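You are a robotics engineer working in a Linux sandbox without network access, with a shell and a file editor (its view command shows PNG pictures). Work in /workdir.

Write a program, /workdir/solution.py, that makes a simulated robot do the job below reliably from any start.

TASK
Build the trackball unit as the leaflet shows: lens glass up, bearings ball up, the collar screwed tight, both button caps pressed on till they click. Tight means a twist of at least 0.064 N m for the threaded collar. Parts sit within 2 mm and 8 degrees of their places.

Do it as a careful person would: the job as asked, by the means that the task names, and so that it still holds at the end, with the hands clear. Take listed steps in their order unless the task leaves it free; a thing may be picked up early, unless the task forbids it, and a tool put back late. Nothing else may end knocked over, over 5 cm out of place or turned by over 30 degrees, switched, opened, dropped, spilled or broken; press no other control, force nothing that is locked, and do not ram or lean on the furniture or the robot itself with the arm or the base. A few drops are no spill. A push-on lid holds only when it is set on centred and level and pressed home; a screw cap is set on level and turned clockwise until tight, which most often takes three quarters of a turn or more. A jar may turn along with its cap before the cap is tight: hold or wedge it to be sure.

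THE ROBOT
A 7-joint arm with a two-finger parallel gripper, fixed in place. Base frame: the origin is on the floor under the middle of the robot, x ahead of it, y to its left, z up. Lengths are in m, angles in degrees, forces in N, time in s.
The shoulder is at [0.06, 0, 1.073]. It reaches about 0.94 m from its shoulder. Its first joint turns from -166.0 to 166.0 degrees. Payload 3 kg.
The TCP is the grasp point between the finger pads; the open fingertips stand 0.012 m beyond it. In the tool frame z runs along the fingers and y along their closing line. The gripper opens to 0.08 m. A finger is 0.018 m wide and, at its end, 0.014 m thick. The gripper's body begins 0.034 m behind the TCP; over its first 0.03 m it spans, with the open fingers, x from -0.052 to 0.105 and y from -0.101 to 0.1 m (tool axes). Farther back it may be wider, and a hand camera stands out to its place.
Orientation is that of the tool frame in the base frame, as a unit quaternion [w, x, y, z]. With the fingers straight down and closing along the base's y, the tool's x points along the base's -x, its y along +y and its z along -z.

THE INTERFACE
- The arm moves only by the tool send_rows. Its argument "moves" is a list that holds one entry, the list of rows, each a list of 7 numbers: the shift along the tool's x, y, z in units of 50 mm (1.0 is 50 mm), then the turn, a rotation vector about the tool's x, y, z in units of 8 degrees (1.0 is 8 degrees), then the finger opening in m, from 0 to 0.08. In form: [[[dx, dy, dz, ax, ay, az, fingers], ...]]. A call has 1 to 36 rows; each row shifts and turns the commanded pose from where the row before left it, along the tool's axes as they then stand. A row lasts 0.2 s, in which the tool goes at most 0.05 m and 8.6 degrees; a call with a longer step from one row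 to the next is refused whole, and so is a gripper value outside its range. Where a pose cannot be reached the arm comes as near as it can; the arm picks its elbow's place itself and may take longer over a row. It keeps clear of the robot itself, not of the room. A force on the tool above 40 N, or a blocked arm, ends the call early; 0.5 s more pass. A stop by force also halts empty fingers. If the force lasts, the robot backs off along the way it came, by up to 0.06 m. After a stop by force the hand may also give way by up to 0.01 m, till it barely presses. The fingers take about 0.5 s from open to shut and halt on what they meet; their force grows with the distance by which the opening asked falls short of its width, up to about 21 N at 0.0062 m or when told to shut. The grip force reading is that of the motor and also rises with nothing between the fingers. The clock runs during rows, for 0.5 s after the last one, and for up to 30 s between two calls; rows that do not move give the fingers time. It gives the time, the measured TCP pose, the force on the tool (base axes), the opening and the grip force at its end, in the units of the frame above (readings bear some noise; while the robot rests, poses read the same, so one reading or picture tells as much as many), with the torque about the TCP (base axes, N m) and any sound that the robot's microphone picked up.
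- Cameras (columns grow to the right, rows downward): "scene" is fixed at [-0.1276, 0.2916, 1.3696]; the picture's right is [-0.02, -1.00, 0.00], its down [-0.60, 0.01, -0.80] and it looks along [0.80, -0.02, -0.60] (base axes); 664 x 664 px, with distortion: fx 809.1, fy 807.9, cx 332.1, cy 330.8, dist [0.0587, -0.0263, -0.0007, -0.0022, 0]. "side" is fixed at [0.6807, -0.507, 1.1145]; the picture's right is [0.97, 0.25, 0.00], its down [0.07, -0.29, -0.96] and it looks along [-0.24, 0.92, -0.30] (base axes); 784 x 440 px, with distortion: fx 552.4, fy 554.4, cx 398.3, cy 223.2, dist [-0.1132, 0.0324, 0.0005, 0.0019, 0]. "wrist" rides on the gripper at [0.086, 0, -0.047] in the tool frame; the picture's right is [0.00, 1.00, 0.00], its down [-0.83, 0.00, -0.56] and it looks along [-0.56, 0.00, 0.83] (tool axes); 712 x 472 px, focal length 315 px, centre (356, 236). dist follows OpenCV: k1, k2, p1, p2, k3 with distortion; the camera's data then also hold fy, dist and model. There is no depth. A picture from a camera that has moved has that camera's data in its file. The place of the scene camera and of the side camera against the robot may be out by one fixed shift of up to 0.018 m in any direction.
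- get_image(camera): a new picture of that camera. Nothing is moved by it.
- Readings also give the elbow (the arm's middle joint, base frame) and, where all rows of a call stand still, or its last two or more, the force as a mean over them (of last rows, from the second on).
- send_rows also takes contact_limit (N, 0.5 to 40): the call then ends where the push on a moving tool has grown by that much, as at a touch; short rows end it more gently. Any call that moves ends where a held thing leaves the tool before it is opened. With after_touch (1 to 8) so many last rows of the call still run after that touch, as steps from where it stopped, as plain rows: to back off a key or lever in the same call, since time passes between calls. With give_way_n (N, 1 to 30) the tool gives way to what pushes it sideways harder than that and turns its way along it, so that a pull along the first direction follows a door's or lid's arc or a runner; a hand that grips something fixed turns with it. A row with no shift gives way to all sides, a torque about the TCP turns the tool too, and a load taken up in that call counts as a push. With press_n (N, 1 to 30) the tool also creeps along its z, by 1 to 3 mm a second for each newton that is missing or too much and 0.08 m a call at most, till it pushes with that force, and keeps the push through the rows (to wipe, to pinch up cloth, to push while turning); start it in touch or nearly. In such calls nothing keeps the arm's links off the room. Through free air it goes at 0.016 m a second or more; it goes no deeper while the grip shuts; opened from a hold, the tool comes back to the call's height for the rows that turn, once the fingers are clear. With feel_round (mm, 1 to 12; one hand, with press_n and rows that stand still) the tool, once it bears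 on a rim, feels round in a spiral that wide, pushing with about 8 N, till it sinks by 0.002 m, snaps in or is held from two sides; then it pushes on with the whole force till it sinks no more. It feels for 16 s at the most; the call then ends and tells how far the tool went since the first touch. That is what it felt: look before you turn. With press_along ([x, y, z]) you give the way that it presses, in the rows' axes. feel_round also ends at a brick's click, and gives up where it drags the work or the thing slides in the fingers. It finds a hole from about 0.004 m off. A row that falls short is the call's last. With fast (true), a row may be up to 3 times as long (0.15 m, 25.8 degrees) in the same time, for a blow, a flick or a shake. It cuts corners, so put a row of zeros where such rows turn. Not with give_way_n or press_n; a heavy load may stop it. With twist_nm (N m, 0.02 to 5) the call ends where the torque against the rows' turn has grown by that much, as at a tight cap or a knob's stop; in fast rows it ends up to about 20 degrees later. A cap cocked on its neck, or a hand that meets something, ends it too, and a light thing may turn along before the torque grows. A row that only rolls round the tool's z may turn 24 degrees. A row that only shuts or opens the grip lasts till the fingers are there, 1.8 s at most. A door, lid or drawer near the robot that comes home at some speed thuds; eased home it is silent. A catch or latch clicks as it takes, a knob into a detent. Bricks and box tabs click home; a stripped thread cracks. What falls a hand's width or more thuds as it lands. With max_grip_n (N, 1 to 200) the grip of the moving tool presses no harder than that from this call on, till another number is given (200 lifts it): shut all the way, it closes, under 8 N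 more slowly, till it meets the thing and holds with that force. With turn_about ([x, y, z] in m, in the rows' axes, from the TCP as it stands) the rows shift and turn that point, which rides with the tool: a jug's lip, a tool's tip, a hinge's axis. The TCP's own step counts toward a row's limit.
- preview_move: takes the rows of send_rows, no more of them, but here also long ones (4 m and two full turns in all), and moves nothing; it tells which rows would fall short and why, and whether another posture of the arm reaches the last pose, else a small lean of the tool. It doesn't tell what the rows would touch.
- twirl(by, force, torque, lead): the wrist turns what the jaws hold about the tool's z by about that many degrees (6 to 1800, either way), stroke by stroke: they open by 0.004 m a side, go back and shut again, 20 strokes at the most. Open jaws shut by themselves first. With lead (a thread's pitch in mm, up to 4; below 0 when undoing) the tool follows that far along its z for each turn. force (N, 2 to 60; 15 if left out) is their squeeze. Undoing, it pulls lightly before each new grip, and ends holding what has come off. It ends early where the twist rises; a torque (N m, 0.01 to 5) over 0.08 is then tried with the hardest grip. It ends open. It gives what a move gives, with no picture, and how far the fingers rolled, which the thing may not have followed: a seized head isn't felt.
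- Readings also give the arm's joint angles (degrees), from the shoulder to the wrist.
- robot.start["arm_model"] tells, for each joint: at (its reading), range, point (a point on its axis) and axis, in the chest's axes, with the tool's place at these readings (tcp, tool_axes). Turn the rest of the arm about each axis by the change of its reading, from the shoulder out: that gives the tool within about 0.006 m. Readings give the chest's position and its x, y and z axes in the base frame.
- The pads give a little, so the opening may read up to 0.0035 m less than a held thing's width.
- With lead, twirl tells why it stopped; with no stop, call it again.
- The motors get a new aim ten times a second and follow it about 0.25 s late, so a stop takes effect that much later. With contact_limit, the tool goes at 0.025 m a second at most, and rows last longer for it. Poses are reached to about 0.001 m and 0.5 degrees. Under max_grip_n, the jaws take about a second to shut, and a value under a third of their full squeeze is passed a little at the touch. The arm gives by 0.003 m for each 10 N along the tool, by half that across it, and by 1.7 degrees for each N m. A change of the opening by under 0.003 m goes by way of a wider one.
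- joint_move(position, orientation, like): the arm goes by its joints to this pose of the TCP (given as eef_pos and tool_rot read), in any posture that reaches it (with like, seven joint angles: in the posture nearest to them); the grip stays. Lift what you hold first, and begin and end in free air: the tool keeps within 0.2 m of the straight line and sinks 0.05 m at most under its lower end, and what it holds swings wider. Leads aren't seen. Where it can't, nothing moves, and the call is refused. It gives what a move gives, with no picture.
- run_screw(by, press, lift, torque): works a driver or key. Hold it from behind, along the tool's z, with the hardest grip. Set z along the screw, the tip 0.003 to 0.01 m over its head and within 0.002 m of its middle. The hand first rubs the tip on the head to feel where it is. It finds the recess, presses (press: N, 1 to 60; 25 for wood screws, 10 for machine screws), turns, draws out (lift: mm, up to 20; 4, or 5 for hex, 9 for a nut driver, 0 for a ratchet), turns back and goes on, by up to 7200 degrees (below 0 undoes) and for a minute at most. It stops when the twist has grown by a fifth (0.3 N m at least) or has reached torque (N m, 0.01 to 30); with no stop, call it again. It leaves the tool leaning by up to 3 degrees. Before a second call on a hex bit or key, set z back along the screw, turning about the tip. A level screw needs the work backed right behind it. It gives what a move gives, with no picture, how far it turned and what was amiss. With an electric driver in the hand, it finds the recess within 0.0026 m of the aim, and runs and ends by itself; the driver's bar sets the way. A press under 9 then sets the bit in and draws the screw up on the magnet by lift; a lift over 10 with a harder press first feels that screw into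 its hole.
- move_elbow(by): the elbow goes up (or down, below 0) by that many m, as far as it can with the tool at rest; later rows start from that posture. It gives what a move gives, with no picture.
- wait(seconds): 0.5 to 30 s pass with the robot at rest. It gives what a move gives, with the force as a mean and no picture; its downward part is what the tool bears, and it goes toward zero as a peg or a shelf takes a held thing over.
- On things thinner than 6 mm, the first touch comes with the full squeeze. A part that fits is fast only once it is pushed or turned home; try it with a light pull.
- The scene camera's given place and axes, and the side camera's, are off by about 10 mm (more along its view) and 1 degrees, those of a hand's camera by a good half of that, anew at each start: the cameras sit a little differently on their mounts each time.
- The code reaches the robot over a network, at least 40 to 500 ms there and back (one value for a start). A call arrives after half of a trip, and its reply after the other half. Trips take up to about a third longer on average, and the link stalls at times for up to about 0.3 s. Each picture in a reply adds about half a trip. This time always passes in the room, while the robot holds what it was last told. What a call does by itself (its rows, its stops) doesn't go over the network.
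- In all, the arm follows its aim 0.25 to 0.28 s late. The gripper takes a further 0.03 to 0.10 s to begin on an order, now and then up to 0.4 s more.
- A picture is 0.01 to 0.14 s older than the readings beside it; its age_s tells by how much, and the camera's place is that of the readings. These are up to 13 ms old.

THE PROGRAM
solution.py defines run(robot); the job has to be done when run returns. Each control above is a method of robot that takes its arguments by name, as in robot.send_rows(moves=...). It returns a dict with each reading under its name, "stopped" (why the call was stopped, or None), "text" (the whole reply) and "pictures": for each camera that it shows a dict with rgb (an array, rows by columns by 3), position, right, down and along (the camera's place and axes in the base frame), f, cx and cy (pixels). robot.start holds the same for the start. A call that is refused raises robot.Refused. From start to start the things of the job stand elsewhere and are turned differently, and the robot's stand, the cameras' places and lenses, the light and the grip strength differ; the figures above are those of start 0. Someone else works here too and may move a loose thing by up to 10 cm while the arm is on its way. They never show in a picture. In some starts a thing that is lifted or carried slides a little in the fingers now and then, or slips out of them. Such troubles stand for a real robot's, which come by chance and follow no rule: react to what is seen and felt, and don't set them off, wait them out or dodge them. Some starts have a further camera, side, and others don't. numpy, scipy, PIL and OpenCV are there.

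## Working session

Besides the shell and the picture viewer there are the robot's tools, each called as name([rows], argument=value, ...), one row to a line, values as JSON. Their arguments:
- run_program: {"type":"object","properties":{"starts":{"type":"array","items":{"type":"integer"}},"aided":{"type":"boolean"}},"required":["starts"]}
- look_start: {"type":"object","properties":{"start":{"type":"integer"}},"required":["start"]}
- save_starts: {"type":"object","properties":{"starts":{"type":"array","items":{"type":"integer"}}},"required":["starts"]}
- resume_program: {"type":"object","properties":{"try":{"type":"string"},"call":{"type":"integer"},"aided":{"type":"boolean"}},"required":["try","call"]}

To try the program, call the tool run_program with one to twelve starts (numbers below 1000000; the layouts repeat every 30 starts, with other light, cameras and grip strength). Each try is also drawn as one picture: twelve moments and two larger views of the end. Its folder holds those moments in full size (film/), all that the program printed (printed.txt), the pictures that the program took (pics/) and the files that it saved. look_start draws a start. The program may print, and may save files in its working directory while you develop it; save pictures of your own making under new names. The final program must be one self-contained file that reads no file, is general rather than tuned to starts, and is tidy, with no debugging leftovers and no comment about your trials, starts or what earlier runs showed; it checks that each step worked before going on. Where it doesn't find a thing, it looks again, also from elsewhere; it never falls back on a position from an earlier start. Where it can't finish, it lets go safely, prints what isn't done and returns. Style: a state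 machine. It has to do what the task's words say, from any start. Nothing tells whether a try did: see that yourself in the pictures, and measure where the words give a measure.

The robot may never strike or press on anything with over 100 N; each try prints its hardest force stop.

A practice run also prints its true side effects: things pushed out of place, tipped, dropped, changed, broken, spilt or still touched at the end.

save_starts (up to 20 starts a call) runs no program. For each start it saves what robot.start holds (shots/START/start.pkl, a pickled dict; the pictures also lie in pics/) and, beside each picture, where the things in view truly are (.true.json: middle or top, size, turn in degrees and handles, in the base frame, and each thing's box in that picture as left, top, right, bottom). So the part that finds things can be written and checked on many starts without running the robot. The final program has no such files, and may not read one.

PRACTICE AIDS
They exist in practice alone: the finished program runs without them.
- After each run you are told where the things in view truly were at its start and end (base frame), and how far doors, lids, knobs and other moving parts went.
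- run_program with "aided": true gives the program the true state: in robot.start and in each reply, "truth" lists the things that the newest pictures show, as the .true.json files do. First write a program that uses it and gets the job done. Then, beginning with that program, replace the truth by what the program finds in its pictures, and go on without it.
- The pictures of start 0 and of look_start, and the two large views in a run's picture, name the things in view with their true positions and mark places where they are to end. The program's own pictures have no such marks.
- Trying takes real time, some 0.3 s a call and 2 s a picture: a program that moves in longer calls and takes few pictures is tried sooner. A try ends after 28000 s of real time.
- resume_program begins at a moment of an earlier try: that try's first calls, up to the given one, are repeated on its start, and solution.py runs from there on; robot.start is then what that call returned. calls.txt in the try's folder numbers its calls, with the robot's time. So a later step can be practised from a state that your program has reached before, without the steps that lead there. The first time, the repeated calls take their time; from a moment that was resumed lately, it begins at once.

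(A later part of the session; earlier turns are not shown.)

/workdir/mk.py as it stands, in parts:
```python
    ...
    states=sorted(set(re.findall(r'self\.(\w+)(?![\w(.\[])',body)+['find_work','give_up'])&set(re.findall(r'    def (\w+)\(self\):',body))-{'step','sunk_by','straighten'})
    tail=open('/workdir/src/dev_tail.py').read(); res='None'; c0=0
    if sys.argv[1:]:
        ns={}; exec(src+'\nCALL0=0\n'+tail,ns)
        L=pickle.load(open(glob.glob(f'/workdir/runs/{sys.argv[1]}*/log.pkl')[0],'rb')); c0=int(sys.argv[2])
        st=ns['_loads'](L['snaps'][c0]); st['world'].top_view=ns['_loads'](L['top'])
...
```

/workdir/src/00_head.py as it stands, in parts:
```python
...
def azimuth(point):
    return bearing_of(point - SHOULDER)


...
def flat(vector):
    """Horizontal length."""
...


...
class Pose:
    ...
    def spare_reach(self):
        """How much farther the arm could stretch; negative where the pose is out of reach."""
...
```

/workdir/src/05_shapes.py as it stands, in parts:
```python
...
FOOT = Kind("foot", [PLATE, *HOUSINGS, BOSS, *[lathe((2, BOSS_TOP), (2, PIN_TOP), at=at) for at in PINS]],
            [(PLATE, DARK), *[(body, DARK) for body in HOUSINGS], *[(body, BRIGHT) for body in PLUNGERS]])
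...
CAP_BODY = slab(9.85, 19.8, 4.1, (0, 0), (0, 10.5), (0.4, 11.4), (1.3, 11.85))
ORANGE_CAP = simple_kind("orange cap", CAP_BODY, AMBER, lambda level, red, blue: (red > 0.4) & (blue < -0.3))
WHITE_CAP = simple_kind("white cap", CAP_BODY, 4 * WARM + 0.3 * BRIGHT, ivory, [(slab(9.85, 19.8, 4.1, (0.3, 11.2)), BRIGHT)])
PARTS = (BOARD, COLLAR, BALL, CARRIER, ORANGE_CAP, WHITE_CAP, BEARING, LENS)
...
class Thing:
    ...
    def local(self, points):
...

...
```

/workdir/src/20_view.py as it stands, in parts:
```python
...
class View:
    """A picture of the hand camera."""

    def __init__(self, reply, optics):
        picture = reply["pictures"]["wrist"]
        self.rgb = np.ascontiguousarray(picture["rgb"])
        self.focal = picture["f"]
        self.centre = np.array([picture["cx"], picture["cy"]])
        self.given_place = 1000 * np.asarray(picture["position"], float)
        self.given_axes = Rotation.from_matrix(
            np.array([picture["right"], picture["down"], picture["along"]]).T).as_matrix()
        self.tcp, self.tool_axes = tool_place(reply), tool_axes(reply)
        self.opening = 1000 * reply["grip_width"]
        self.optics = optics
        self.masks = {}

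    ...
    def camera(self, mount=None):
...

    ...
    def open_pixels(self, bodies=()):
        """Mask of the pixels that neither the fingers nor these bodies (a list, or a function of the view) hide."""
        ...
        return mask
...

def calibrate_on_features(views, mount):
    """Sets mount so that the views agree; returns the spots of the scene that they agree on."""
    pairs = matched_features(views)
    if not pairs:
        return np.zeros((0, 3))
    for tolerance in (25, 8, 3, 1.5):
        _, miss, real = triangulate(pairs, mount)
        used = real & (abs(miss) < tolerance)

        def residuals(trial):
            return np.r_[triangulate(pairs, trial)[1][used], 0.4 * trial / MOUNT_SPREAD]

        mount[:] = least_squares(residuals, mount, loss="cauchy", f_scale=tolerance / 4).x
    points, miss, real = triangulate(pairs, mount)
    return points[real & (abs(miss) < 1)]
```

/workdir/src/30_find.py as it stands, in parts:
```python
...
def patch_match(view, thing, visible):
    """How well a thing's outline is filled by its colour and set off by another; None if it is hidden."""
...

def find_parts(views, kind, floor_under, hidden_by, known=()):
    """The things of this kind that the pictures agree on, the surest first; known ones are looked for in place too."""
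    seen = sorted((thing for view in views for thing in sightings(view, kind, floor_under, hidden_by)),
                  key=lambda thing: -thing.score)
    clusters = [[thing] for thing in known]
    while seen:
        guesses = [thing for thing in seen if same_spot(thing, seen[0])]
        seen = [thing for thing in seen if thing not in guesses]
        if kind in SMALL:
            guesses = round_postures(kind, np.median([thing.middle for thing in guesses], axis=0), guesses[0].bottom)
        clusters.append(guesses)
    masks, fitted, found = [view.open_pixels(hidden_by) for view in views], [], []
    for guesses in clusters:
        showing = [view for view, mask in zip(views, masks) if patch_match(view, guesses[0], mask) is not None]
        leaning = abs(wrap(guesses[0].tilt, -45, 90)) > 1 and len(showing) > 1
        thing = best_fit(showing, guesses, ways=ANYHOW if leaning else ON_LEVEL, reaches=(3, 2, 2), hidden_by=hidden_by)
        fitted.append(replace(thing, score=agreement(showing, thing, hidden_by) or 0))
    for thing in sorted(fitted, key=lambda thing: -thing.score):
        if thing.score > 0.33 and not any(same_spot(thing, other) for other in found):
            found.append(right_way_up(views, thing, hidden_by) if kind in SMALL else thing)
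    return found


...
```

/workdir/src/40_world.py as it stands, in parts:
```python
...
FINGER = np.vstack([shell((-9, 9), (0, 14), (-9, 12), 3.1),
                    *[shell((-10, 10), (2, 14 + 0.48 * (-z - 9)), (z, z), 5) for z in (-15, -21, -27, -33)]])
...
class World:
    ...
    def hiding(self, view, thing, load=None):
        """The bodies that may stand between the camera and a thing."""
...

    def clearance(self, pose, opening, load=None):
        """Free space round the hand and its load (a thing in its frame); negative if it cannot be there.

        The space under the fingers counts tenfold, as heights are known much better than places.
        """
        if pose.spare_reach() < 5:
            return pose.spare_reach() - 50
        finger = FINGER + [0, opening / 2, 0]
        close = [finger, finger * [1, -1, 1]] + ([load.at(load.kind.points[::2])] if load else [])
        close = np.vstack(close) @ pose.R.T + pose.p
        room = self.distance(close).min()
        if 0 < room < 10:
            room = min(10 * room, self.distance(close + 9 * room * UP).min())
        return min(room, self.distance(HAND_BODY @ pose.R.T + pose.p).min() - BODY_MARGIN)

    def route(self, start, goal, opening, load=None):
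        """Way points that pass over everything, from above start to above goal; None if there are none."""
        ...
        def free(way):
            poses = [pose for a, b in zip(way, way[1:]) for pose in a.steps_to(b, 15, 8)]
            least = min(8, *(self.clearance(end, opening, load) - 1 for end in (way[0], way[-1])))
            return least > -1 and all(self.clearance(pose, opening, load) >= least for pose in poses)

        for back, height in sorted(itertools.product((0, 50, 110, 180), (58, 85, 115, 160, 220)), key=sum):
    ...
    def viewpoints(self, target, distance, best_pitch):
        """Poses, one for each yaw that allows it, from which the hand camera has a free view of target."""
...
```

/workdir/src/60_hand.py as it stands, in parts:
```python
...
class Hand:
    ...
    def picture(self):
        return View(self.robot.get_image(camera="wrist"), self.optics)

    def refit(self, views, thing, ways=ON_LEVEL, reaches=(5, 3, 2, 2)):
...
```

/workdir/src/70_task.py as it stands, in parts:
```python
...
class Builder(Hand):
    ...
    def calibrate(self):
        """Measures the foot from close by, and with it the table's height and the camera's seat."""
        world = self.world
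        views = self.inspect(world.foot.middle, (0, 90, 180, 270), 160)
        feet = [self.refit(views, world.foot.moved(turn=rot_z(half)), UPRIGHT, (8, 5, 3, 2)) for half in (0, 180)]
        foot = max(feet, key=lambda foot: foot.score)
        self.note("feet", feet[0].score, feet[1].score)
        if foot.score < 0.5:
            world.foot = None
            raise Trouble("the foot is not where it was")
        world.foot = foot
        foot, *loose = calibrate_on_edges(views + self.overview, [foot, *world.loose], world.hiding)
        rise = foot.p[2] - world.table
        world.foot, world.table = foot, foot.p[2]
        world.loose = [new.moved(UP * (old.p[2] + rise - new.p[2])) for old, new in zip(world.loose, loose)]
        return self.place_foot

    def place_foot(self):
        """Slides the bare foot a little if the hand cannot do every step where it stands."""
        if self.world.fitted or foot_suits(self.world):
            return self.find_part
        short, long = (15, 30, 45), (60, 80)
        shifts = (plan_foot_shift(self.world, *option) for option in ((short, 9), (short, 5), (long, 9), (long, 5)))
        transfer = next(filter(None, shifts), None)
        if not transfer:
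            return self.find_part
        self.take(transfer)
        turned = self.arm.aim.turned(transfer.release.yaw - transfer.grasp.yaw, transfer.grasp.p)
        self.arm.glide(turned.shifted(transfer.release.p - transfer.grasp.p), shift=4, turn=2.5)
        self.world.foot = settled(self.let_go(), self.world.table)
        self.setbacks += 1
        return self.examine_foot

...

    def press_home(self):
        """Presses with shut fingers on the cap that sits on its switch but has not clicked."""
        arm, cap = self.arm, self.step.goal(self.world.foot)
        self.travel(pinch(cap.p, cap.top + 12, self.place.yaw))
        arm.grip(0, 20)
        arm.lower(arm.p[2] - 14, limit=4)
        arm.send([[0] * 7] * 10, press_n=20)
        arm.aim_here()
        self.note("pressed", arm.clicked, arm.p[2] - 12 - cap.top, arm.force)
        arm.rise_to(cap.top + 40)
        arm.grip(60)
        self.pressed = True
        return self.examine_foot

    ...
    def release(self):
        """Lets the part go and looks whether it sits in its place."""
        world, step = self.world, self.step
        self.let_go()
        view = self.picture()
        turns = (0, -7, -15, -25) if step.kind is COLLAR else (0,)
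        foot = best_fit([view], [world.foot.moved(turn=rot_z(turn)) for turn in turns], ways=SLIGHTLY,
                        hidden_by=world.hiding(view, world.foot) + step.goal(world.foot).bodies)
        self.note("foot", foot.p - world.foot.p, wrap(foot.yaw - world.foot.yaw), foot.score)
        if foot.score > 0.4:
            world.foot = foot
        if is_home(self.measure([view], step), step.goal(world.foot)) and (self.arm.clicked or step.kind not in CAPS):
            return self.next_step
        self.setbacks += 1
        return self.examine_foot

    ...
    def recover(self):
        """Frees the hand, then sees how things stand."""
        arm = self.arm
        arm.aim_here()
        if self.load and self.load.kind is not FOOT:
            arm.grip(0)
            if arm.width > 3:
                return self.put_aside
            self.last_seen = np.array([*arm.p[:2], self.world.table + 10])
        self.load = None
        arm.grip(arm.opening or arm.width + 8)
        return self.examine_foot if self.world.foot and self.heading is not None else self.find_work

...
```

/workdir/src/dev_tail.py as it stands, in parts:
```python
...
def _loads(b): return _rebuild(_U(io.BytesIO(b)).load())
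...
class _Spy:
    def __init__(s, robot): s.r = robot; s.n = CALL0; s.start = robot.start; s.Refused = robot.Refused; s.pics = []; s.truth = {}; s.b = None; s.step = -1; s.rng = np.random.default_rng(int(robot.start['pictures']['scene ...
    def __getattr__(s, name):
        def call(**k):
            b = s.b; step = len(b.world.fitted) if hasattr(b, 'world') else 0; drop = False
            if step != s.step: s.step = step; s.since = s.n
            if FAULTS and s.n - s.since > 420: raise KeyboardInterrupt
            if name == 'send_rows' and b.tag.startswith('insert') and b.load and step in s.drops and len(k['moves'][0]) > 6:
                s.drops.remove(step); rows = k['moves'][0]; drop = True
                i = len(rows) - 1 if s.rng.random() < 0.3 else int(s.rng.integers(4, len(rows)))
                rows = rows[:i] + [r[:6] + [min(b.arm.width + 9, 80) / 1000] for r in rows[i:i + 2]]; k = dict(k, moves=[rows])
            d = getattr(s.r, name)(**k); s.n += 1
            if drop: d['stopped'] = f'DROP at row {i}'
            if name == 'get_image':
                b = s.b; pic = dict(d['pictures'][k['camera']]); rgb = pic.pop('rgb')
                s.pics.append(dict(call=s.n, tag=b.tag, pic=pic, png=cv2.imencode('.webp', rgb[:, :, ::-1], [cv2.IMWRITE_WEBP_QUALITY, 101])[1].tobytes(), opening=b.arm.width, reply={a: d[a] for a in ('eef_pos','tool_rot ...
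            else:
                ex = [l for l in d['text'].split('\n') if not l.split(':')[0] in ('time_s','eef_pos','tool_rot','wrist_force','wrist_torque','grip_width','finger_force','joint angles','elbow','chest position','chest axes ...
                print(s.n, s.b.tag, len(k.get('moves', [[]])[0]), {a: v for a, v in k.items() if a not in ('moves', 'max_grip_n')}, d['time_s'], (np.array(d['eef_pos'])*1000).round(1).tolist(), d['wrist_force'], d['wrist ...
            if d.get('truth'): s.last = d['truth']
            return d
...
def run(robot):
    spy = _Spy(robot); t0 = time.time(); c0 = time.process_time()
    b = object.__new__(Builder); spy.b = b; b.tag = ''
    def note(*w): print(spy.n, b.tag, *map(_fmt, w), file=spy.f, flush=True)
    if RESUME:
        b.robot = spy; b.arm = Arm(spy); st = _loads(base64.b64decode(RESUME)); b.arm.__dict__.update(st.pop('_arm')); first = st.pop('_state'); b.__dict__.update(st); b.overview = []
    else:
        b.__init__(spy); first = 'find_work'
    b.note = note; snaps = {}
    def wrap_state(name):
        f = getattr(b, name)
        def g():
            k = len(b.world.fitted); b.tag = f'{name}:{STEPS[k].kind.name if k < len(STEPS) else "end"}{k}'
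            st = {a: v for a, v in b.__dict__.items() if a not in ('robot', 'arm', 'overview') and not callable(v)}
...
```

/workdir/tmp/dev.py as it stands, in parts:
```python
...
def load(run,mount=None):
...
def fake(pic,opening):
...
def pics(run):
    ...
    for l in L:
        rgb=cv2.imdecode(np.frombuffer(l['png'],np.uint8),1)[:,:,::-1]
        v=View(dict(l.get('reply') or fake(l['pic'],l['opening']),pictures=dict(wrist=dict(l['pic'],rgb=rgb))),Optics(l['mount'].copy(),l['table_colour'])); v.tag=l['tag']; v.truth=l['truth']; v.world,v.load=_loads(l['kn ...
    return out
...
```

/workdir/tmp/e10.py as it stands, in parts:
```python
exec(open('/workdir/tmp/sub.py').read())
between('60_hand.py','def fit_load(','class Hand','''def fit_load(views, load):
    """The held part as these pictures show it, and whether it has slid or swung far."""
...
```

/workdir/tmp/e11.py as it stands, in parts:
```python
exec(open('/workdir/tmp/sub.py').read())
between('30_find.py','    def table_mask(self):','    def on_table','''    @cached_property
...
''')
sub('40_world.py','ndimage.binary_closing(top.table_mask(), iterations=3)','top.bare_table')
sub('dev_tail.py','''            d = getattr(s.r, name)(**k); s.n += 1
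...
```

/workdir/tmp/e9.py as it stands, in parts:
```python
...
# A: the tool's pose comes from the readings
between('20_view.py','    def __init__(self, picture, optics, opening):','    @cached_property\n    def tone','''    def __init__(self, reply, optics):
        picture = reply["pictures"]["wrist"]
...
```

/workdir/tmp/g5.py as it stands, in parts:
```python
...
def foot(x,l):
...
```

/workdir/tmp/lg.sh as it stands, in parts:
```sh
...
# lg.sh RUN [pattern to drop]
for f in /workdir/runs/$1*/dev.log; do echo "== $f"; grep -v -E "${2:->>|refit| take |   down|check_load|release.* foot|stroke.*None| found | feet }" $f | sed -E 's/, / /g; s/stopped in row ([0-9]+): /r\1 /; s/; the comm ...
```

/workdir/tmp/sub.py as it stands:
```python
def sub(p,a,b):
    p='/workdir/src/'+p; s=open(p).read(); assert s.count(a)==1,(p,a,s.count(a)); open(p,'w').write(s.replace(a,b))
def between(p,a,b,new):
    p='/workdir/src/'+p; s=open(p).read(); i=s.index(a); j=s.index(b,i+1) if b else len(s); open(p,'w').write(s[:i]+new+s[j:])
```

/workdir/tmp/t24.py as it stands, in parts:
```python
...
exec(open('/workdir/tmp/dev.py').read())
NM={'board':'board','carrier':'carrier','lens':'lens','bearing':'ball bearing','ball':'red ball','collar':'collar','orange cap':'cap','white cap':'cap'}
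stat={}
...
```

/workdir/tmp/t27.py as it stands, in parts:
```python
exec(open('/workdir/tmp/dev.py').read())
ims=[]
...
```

```bash
cd /workdir; cat > tmp/e12.py <<'EOF'
exec(open('/workdir/tmp/sub.py').read())
sub('20_view.py','''    def __init__(self, reply, optics):
        picture = reply["pictures"]["wrist"]
''','''    def __init__(self, picture, reply, optics):
''')
sub('20_view.py','"""A picture of the hand camera."""','"""A picture of the hand camera, with the readings of the resting arm."""')
sub('60_hand.py','View(self.robot.get_image(camera="wrist"), self.optics)','View(self.robot.get_image(camera="wrist")["pictures"]["wrist"], self.arm.reply, self.optics)')
sub('dev_tail.py',"reply={a: d[a] for","reply={a: b.arm.reply[a] for")
p='/workdir/tmp/dev.py'; s=open(p).read()
s=s.replace("View(dict(l.get('reply') or fake(l['pic'],l['opening']),pictures=dict(wrist=dict(l['pic'],rgb=rgb))),","View(dict(l['pic'],rgb=rgb),l.get('reply') or fake(l['pic'],l['opening']),")
open(p,'w').write(s)
EOF
python3 tmp/e12.py; rm -rf runs/026*; FAULTS=4 python3 mk.py
cat > tmp/drops.py <<'EOF'
# drops.py RUN: what became of each dropped part
exec(open('/workdir/tmp/dev.py').read())
import re
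NM={'board':'board','carrier':'carrier','lens':'lens','bearing':'ball bearing','ball':'red ball','collar':'collar','orange cap':'cap','white cap':'cap'}
AB={'find_part':'f','pick':'p','insert':'i','release':'r','next_step':'OK','recover':'R','put_aside':'a','examine_foot':'x','search':'s','place_foot':'','tighten':'t','press_home':'h','give_up':'GIVEUP','finish':'','find_work':'W','survey':'','calibrate':'','nudge':'n','clear_way':'c'}
for d in sorted(glob.glob(f'/workdir/runs/{sys.argv[1]}*')):
    log=open(d+'/dev.log').read().split('\n'); L=pickle.load(open(d+'/log.pkl','rb'))['pics']
    steps={}
    for l in log:
        m=re.match(r'(\d+) (\w+):([a-z ]+)(\d+) (.*)',l)
        if not m: continue
        c,st,kind,k,rest=m.groups(); e=steps.setdefault(int(k),dict(kind=kind,seq='',c0=int(c),tr=[],drop=[])); e['c1']=int(c)
        if rest.startswith('>>'): e['seq']+=AB.get(st,'?')
        if rest.startswith('TROUBLE'):
            if 'DROP' in rest or 'left' in rest: e['drop'].append(int(c)); e['seq']+='[D]' if 'DROP' in rest else '[slip]'
            else: e['seq']+='!'; e['tr'].append(c+' '+re.sub(r'the |stopped in row \d+: ','',rest[8:])[:30])
    print(d[14:],log[-2].split()[0],'DONE' if 'built' in open(d+'/printed.txt').read() else 'FAILED')
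    for k,e in steps.items():
        if e['seq'].lstrip('W') in ('fpirOK','fpitrOK','','pxfpirOK','xfpirOK','fpfpirOK'): continue
        where=''
        for c in e['drop'][:2]:
            for l in L:
                if l['call']>c and l['truth']:
                    w=_loads(l['known'])[0]
                    if not w.foot: continue
                    known=[t.middle for t in w.loose+w.mounted if NM[t.kind.name]==NM[e['kind']]]
                    T=[t for t in l['truth'] if NM[e['kind']] in t['name'] and all(flat(np.array(t['centre'])*1000-p)>4 for p in known)]
                    if T: where+=f" @{c} {w.foot.local(np.array(T[0]['centre'])*1000).round().astype(int).tolist()} tilt {T[0]['tilt']}"; break
        print('   ',e['kind']+str(k),f"{e['c0']}+{e['c1']-e['c0']}",e['seq'][:70],where,'|'.join(e['tr'][:4]))
EOF
```

```text
103165
```

run_program(starts=[88], aided=true)

```text
start 88: the program ran to its end; ended at 81 s after 41 calls; force stops 0; side effects: none; picture: runs/027_start88/film.png
truly, at the start (base frame, m): weighted foot middle [0.656, 0.488, 0.757], turned 105.0 degrees; blue sensor board middle [0.462, 0.639, 0.755], turned -23.0 degrees; bearing carrier middle [0.694, 0.226, 0.747], turned 123.0 degrees; lens barrel middle [0.58, 0.383, 0.747], turned 169.0 degrees; ball bearing unit middle [0.618, 0.341, 0.748], turned -86.0 degrees; ball bearing unit middle [0.565, 0.422, 0.748], turned -164.0 degrees; ball bearing unit middle [0.647, 0.356, 0.748], turned -121.0 degrees; red ball middle [0.41, 0.429, 0.757], turned 40.0 degrees; threaded collar middle [0.54, 0.313, 0.766], turned -130.0 degrees; button cap middle [0.762, 0.279, 0.746], turned 103.0 degrees; button cap middle [0.804, 0.115, 0.746], turned -166.0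 degrees; small parts tray middle [0.472, 0.591, 0.746], turned -43.0 degrees
truly, at the end (base frame, m): weighted foot middle [0.656, 0.488, 0.757], turned 105.0 degrees; blue sensor board middle [0.462, 0.639, 0.755], turned -23.0 degrees; bearing carrier middle [0.694, 0.226, 0.747], turned 123.0 degrees; lens barrel middle [0.58, 0.383, 0.747], turned 169.0 degrees; ball bearing unit middle [0.618, 0.341, 0.748], turned -86.0 degrees; ball bearing unit middle [0.565, 0.422, 0.748], turned -164.0 degrees; ball bearing unit middle [0.647, 0.356, 0.748], turned -121.0 degrees; red ball middle [0.41, 0.429, 0.757], turned 40.0 degrees; threaded collar middle [0.54, 0.313, 0.766], turned -130.0 degrees; button cap middle [0.762, 0.279, 0.746], turned 103.0 degrees; button cap middle [0.804, 0.115, 0.746], turned -166.0 degrees; leaflet middle [0.78, 0.611, 0.873], turned -45.0 degrees; small parts tray middle [0.472, 0.591, 0.746], turned -43.0 degrees
calibrate: there is no free way
examine_foot: there is no free way
examine_foot: there is no free way
examine_foot: there is no free way
examine_foot: there is no free way
examine_foot: there is no free way
examine_foot: there is no free way
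examine_foot: there is no free way
examine_foot: there is no free way
examine_foot: there is no free way
examine_foot: there is no free way
examine_foot: there is no free way
examine_foot: there is no free way
examine_foot: there is no free way
examine_foot: there is no free way
examine_foot: there is no free way
examine_foot: there is no free way
Not fitted: board, carrier, lens, bearing, bearing, bearing, ball, collar, orange cap, white cap
```

```bash
cd /workdir; head -14 runs/027_start88/dev.log | cut -c1-150; cut -c1-170 runs/027_start88/calls.log | head -16
```

```text
0 find_work:board0 >> t=0.0 real=0 cpu=0
1 survey:board0 >> t=2.2 real=1 cpu=0
17 survey:board0 found 0.75 0.90 0.41
17 calibrate:board0 >> t=30.9 real=37 cpu=22
23 calibrate:board0 TROUBLE there is no free way
23 recover:board0 >> t=63.5 real=49 cpu=23
24 examine_foot:board0 >> t=64.7 real=49 cpu=23
24 examine_foot:board0 TROUBLE there is no free way
24 recover:board0 >> t=64.7 real=49 cpu=23
25 examine_foot:board0 >> t=65.5 real=49 cpu=23
25 examine_foot:board0 TROUBLE there is no free way
25 recover:board0 >> t=65.5 real=49 cpu=23
26 examine_foot:board0 >> t=66.4 real=50 cpu=23
26 examine_foot:board0 TROUBLE there is no free way
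1 find_work:board0 8 {} 2.2 [265.4, 406.7, 1038.5] [0.0, -0.6, 0.4] [0.02, -0.02, -0.02] 0.08 0.0 j3 1.4 ['mean force: [0.44, -0.23, -0.1]']
2 survey:board0 12 {} 5.2 [550.8, 137.3, 1000.0] [-0.3, -0.6, -0.4] [0.02, 0.01, -0.02] 0.08 0.0 j3 -26.1 ['mean force: [0.62, -0.39, 0.32]']
4 survey:board0 8 {} 7.7 [448.6, 334.8, 1001.0] [-0.9, -0.2, -0.8] [-0.01, 0.04, -0.02] 0.08 0.1 j3 -11.7 ['mean force: [-0.49, 0.59, -0.28]']
6 survey:board0 8 {} 10.2 [272.0, 461.2, 997.4] [1.1, 0.0, 0.0] [0.03, -0.06, 0.0] 0.08 0.1 j3 2.1 ['mean force: [-0.84, 0.47, -0.3]']
8 survey:board0 14 {} 14.0 [336.8, 487.9, 911.5] [-0.1, 0.0, -0.1] [0.04, 0.01, -0.01] 0.08 0.1 j3 2.9 ['mean force: [0.02, 0.46, -0.07]']
10 survey:board0 14 {} 17.7 [361.2, 532.2, 905.4] [0.7, 0.1, 0.4] [0.0, 0.02, -0.02] 0.08 0.0 j3 17.9 ['mean force: [0.13, 0.2, -0.01]']
12 survey:board0 8 {} 20.2 [522.1, 396.2, 904.4] [0.2, -0.1, 0.6] [0.02, 0.0, 0.01] 0.08 0.0 j3 29.9 ['mean force: [0.54, -0.2, -0.07]']
14 survey:board0 8 {} 22.7 [630.6, 213.6, 906.9] [-0.5, -0.5, -0.2] [0.02, -0.01, -0.02] 0.08 0.2 j3 30.4 ['mean force: [0.28, -0.18, -0.14]']
16 survey:board0 36 {} 30.9 [584.1, 196.2, 910.0] [0.2, 0.8, 1.9] [0.03, 0.0, 0.02] 0.08 0.0 j3 10.6 ['mean force: [-0.01, 0.15, -0.18]']
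18 calibrate:board0 14 {} 53.8 [663.9, 466.0, 837.4] [0.0, 0.0, 0.4] [0.0, 0.0, 0.01] 0.08 0.0 j3 7.7 ['mean force: [0.22, 0.13, -0.25]']
20 calibrate:board0 18 {} 58.4 [655.6, 484.4, 844.1] [0.2, 0.6, -0.2] [0.02, 0.02, 0.0] 0.08 0.1 j3 11.1 ['mean force: [0.05, -0.11, -0.24]']
22 calibrate:board0 20 {} 63.5 [647.8, 509.9, 837.6] [0.0, 0.9, -0.3] [0.01, -0.02, 0.02] 0.08 0.0 j3 16.6 ['mean force: [0.22, -0.02, 0.05]']
24 recover:board0 1 {} 64.7 [647.8, 509.9, 837.7] [-0.1, -0.3, -0.3] [0.03, -0.01, 0.03] 0.08 0.0 j3 16.6 ['mean force: [-0.14, 0.17, 0.04]']
25 recover:board0 1 {} 65.5 [647.8, 509.9, 837.7] [-0.4, 0.1, -0.2] [0.0, -0.02, 0.03] 0.08 0.0 j3 16.6 ['mean force: [0.08, -0.11, -0.24]']
26 recover:board0 1 {} 66.4 [647.8, 509.9, 837.7] [0.4, 0.5, 0.2] [0.0, -0.01, -0.02] 0.08 0.0 j3 16.6 ['mean force: [0.37, -0.1, 0.07]']
27 recover:board0 1 {} 67.3 [647.8, 509.9, 837.7] [0.4, -0.5, -0.1] [-0.03, -0.02, 0.05] 0.08 0.0 j3 16.6 ['mean force: [-0.3, 0.04, 0.23]']
```

```bash
cd /workdir; cat > tmp/t28.py <<'EOF'
exec(open('/workdir/tmp/dev.py').read())
L=pickle.load(open('/workdir/runs/027_start88/log.pkl','rb'))
for c in (17,24):
    st=_loads(L['snaps'][c]); w=st['world']; aim=st['_arm']['aim']
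    poses=w.viewpoints(w.foot.middle,160 if c==17 else 170,20 if c==17 else 0)
    print(c,aim,w.clearance(aim,80),aim.spare_reach(),w.leaflet.p,w.leaflet.yaw)
    if c==24:
      for p in poses: print(p.p.round(),round(p.yaw-azimuth(p.p)),p.pitch,round(w.clearance(p,80)),round(p.spare_reach()),w.route(aim,p,80) is not None,w.route(p,p,80) is not None)
EOF
python3 tmp/t28.py
```

```text
17 Pose(p=array([584.52, 196.15, 910.  ]), yaw=np.float64(-69.49624674404171), pitch=np.float64(30.0)) 37.0 236.58673237111304 [712.64 541.9  740.  ] -45.01930452462843
24 Pose(p=array([647.8, 509.9, 837.7]), yaw=np.float64(113.919607986577), pitch=np.float64(19.863528003350982)) -45.89243634984439 4.107563650155612 [712.64 541.9  740.  ] -45.01930452462843
[653. 496. 851.] -106 0 37 34 False True
[650. 495. 851.] -91 0 37 36 False True
[649. 493. 851.] -76 0 37 39 False True
[647. 491. 851.] -61 0 37 41 False True
[647. 488. 851.] -46 0 37 43 False True
[647. 486. 851.] -30 0 37 45 False True
[648. 483. 851.] -15 0 37 46 False True
[649. 481. 851.] 0 0 37 46 False True
[651. 479. 851.] 15 0 37 46 False True
[653. 478. 851.] 30 0 37 45 False True
[656. 478. 851.] 46 0 37 43 False True
[658. 478. 851.] 61 0 37 41 False True
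[661. 478. 851.] 76 0 37 39 False True
[663. 480. 851.] 91 0 37 36 False True
[665. 482. 851.] 106 0 37 34 False True
[666. 484. 851.] 121 0 37 32 False True
[666. 486. 851.] 136 0 37 30 False True
[666. 489. 851.] 150 0 37 28 False True
[666. 491. 851.] 165 0 37 27 False True
[664. 494. 851.] 180 0 37 27 False True
[662. 495. 851.] 195 0 37 27 False True
```

```bash
cd /workdir; cat > tmp/e13.py <<'EOF'
exec(open('/workdir/tmp/sub.py').read())
between('40_world.py','    def clearance(self','        finger = FINGER + [0, opening / 2, 0]\n        close','''    def clearance(self, pose, opening, load=None):
        """Free space round the hand and its load (a thing in its frame); negative if it cannot be there."""
        return self.space(pose, opening, load) if pose.spare_reach() >= 5 else -50

    def space(self, pose, opening, load):
        """The same, reach aside. Space under the fingers counts tenfold, as heights are known better than places."""
''')
sub('40_world.py','''            least = min(8, *(self.clearance(end, opening, load) - 1 for end in (way[0], way[-1])))
            return least > -1 and all(self.clearance(pose, opening, load) >= least for pose in poses)
''','''            least = min(8, *(self.space(end, opening, load) - 1 for end in (way[0], way[-1])))
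            reach = min(2, start.spare_reach() - 2)
            return least > -1 and all(pose.spare_reach() > reach and self.space(pose, opening, load) >= least
                                      for pose in poses)
''')
EOF
python3 tmp/e13.py; python3 tmp/t28.py | tail -2; FAULTS=4 python3 mk.py
```

```text
[664. 494. 851.] 180 0 37 27 True True
[662. 495. 851.] 195 0 37 27 True True
103336
```

run_program(starts=[88,89], aided=true)

```text
start 88: the program ran to its end; ended at 487 s after 207 calls; force stops 0; side effects: none; picture: runs/028_start88/film.png
truly, at the start (base frame, m): weighted foot middle [0.656, 0.488, 0.757], turned 105.0 degrees; blue sensor board middle [0.462, 0.639, 0.755], turned -23.0 degrees; bearing carrier middle [0.694, 0.226, 0.747], turned 123.0 degrees; lens barrel middle [0.58, 0.383, 0.747], turned 169.0 degrees; ball bearing unit middle [0.618, 0.341, 0.748], turned -86.0 degrees; ball bearing unit middle [0.565, 0.422, 0.748], turned -164.0 degrees; ball bearing unit middle [0.647, 0.356, 0.748], turned -121.0 degrees; red ball middle [0.41, 0.429, 0.757], turned 40.0 degrees; threaded collar middle [0.54, 0.313, 0.766], turned -130.0 degrees; button cap middle [0.762, 0.279, 0.746], turned 103.0 degrees; button cap middle [0.804, 0.115, 0.746], turned -166.0 degrees; small parts tray middle [0.472, 0.591, 0.746], turned -43.0 degrees
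truly, at the end (base frame, m): weighted foot middle [0.656, 0.488, 0.757], turned 105.0 degrees; blue sensor board middle [0.462, 0.639, 0.755], turned -23.0 degrees; bearing carrier middle [0.694, 0.226, 0.747], turned 123.0 degrees; lens barrel middle [0.58, 0.383, 0.747], turned 169.0 degrees; ball bearing unit middle [0.618, 0.341, 0.748], turned -86.0 degrees; ball bearing unit middle [0.565, 0.422, 0.748], turned -164.0 degrees; ball bearing unit middle [0.647, 0.356, 0.748], turned -121.0 degrees; red ball middle [0.41, 0.429, 0.757], turned 40.0 degrees; threaded collar middle [0.54, 0.313, 0.766], turned -130.0 degrees; button cap middle [0.762, 0.279, 0.746], turned 103.0 degrees; button cap middle [0.804, 0.115, 0.746], turned -166.0 degrees; leaflet middle [0.78, 0.611, 0.873], turned -45.0 degrees; small parts tray middle [0.472, 0.591, 0.746], turned -43.0 degrees
place_foot: 'NoneType' object is not callable
place_foot: 'NoneType' object is not callable
place_foot: 'NoneType' object is not callable
place_foot: 'NoneType' object is not callable
place_foot: 'NoneType' object is not callable
place_foot: 'NoneType' object is not callable
place_foot: 'NoneType' object is not callable
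place_foot: 'NoneType' object is not callable
place_foot: 'NoneType' object is not callable
place_foot: 'NoneType' object is not callable
place_foot: 'NoneType' object is not callable
place_foot: 'NoneType' object is not callable
place_foot: 'NoneType' object is not callable
place_foot: 'NoneType' object is not callable
place_foot: 'NoneType' object is not callable
place_foot: 'NoneType' object is not callable
place_foot: 'NoneType' object is not callable
Not fitted: board, carrier, lens, bearing, bearing, bearing, ball, collar, orange cap, white cap

start 89: the program ran to its end; ended at 1444 s after 610 calls; force stops 0; side effects: none; picture: runs/028_start89/film.png
truly, at the start (base frame, m): weighted foot middle [0.428, 0.433, 0.757], turned 137.0 degrees; blue sensor board middle [0.374, 0.702, 0.755], turned -28.0 degrees; bearing carrier middle [0.628, 0.27, 0.747], turned -40.0 degrees; lens barrel middle [0.51, 0.558, 0.747], turned -97.0 degrees; ball bearing unit middle [0.498, 0.496, 0.748], turned 12.0 degrees; ball bearing unit middle [0.477, 0.539, 0.748], turned 147.0 degrees; ball bearing unit middle [0.397, 0.653, 0.752], turned 90.0 degrees; red ball middle [0.434, 0.769, 0.757], turned -148.0 degrees; threaded collar middle [0.597, 0.392, 0.766], turned -117.0 degrees; button cap middle [0.681, 0.335, 0.746], turned -94.0 degrees; button cap middle [0.761, 0.264, 0.746], turned 30.0 degrees; small parts tray middle [0.38, 0.654, 0.746], turned -48.0 degrees
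truly, at the end (base frame, m): weighted foot middle [0.427, 0.433, 0.757], turned 137.0 degrees; blue sensor board middle [0.428, 0.433, 0.766], turned 137.0 degrees; bearing carrier middle [0.428, 0.433, 0.772], turned 136.0 degrees; lens barrel middle [0.428, 0.433, 0.775], turned -100.0 degrees; ball bearing unit middle [0.419, 0.423, 0.782], turned -11.0 degrees; ball bearing unit middle [0.441, 0.43, 0.782], turned 128.0 degrees; ball bearing unit middle [0.424, 0.446, 0.782], turned 148.0 degrees; red ball middle [0.428, 0.433, 0.802], turned -164.0 degrees; threaded collar middle [0.427, 0.433, 0.782], turned -10.0 degrees; button cap middle [0.462, 0.401, 0.763], turned -43.0 degrees; button cap middle [0.393, 0.465, 0.763], turned -43.0 degrees; small parts tray middle [0.38, 0.654, 0.746], turned -48.0 degrees; leaflet middle [0.692, 0.675, 0.873], turned -44.0 degrees
insert: DROP at row 18
insert: DROP at row 9
insert: DROP at row 20
insert: DROP at row 17
insert: stopped in row 11: the held thing left the tool; the commanded pose is now the measured one
The trackball unit is built.
```

```bash
cd /workdir; grep -A12 -m1 CRASH runs/028_start88/dev.log | cut -c1-160; python3 tmp/drops.py 028_start89
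```

```text
29 place_foot:board0 TROUBLE CRASH Traceback (most recent call last):
  File "solution.py", line 2057, in g
    try: return f()
                ~^^
  File "solution.py", line 1690, in place_foot
    self.take(transfer)
    ~~~~~~~~~^^^^^^^^^^
  File "solution.py", line 2065, in g
    old = b.load; r = f(*a, **k)
                      ~^^^^^^^^^
  File "solution.py", line 1499, in take
    in_sight = patch_match(view, thing, view.open_pixels(self.world.hiding(view, thing))) is not None
               ~~~~~~~~~~~^^^^^^^^^^^^^^^^^^^^^^^^^^^^^^^^^^^^^^^^^^^^^^^^^^^^^^^^^^^^^^^
028_start89 610 DONE
    bearing5 159+64 fpi[D]RxfpfpirOK  @171 [65, -131, 4] tilt 90 
    collar7 264+116 fpi[D]RxsfpfpitrOK  @275 [-358, -72, 25] tilt 90 
    orange cap8 380+47 fpi[D]RxsfpirOK  @392 [-165, -56, 5] tilt 0 
    white cap9 427+182 fpfpi[D]Rxsxfpffpfpfpfpi[slip]RxsxfpirOK  @456 [-105, -29, 9] tilt 90 @567 [-53, -137, 5] tilt 0 
```

```bash
cd /workdir; cat > tmp/e14.py <<'EOF'
exec(open('/workdir/tmp/sub.py').read())
sub('60_hand.py','''        in_sight = patch_match(view, thing, view.open_pixels(self.world.hiding(view, thing))) is not None
        seen = self.refit([view], thing, reaches=(7, 4, 2, 2)) if in_sight or thing.kind is FOOT else thing
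''','''        visible = view.open_pixels(self.world.hiding(view, thing))
        in_sight = thing.kind is FOOT or patch_match(view, thing, visible) is not None
        seen = self.refit([view], thing, reaches=(7, 4, 2, 2)) if in_sight else thing
''')
EOF
python3 tmp/e14.py; FAULTS=4 python3 mk.py
```

```text
103362
```

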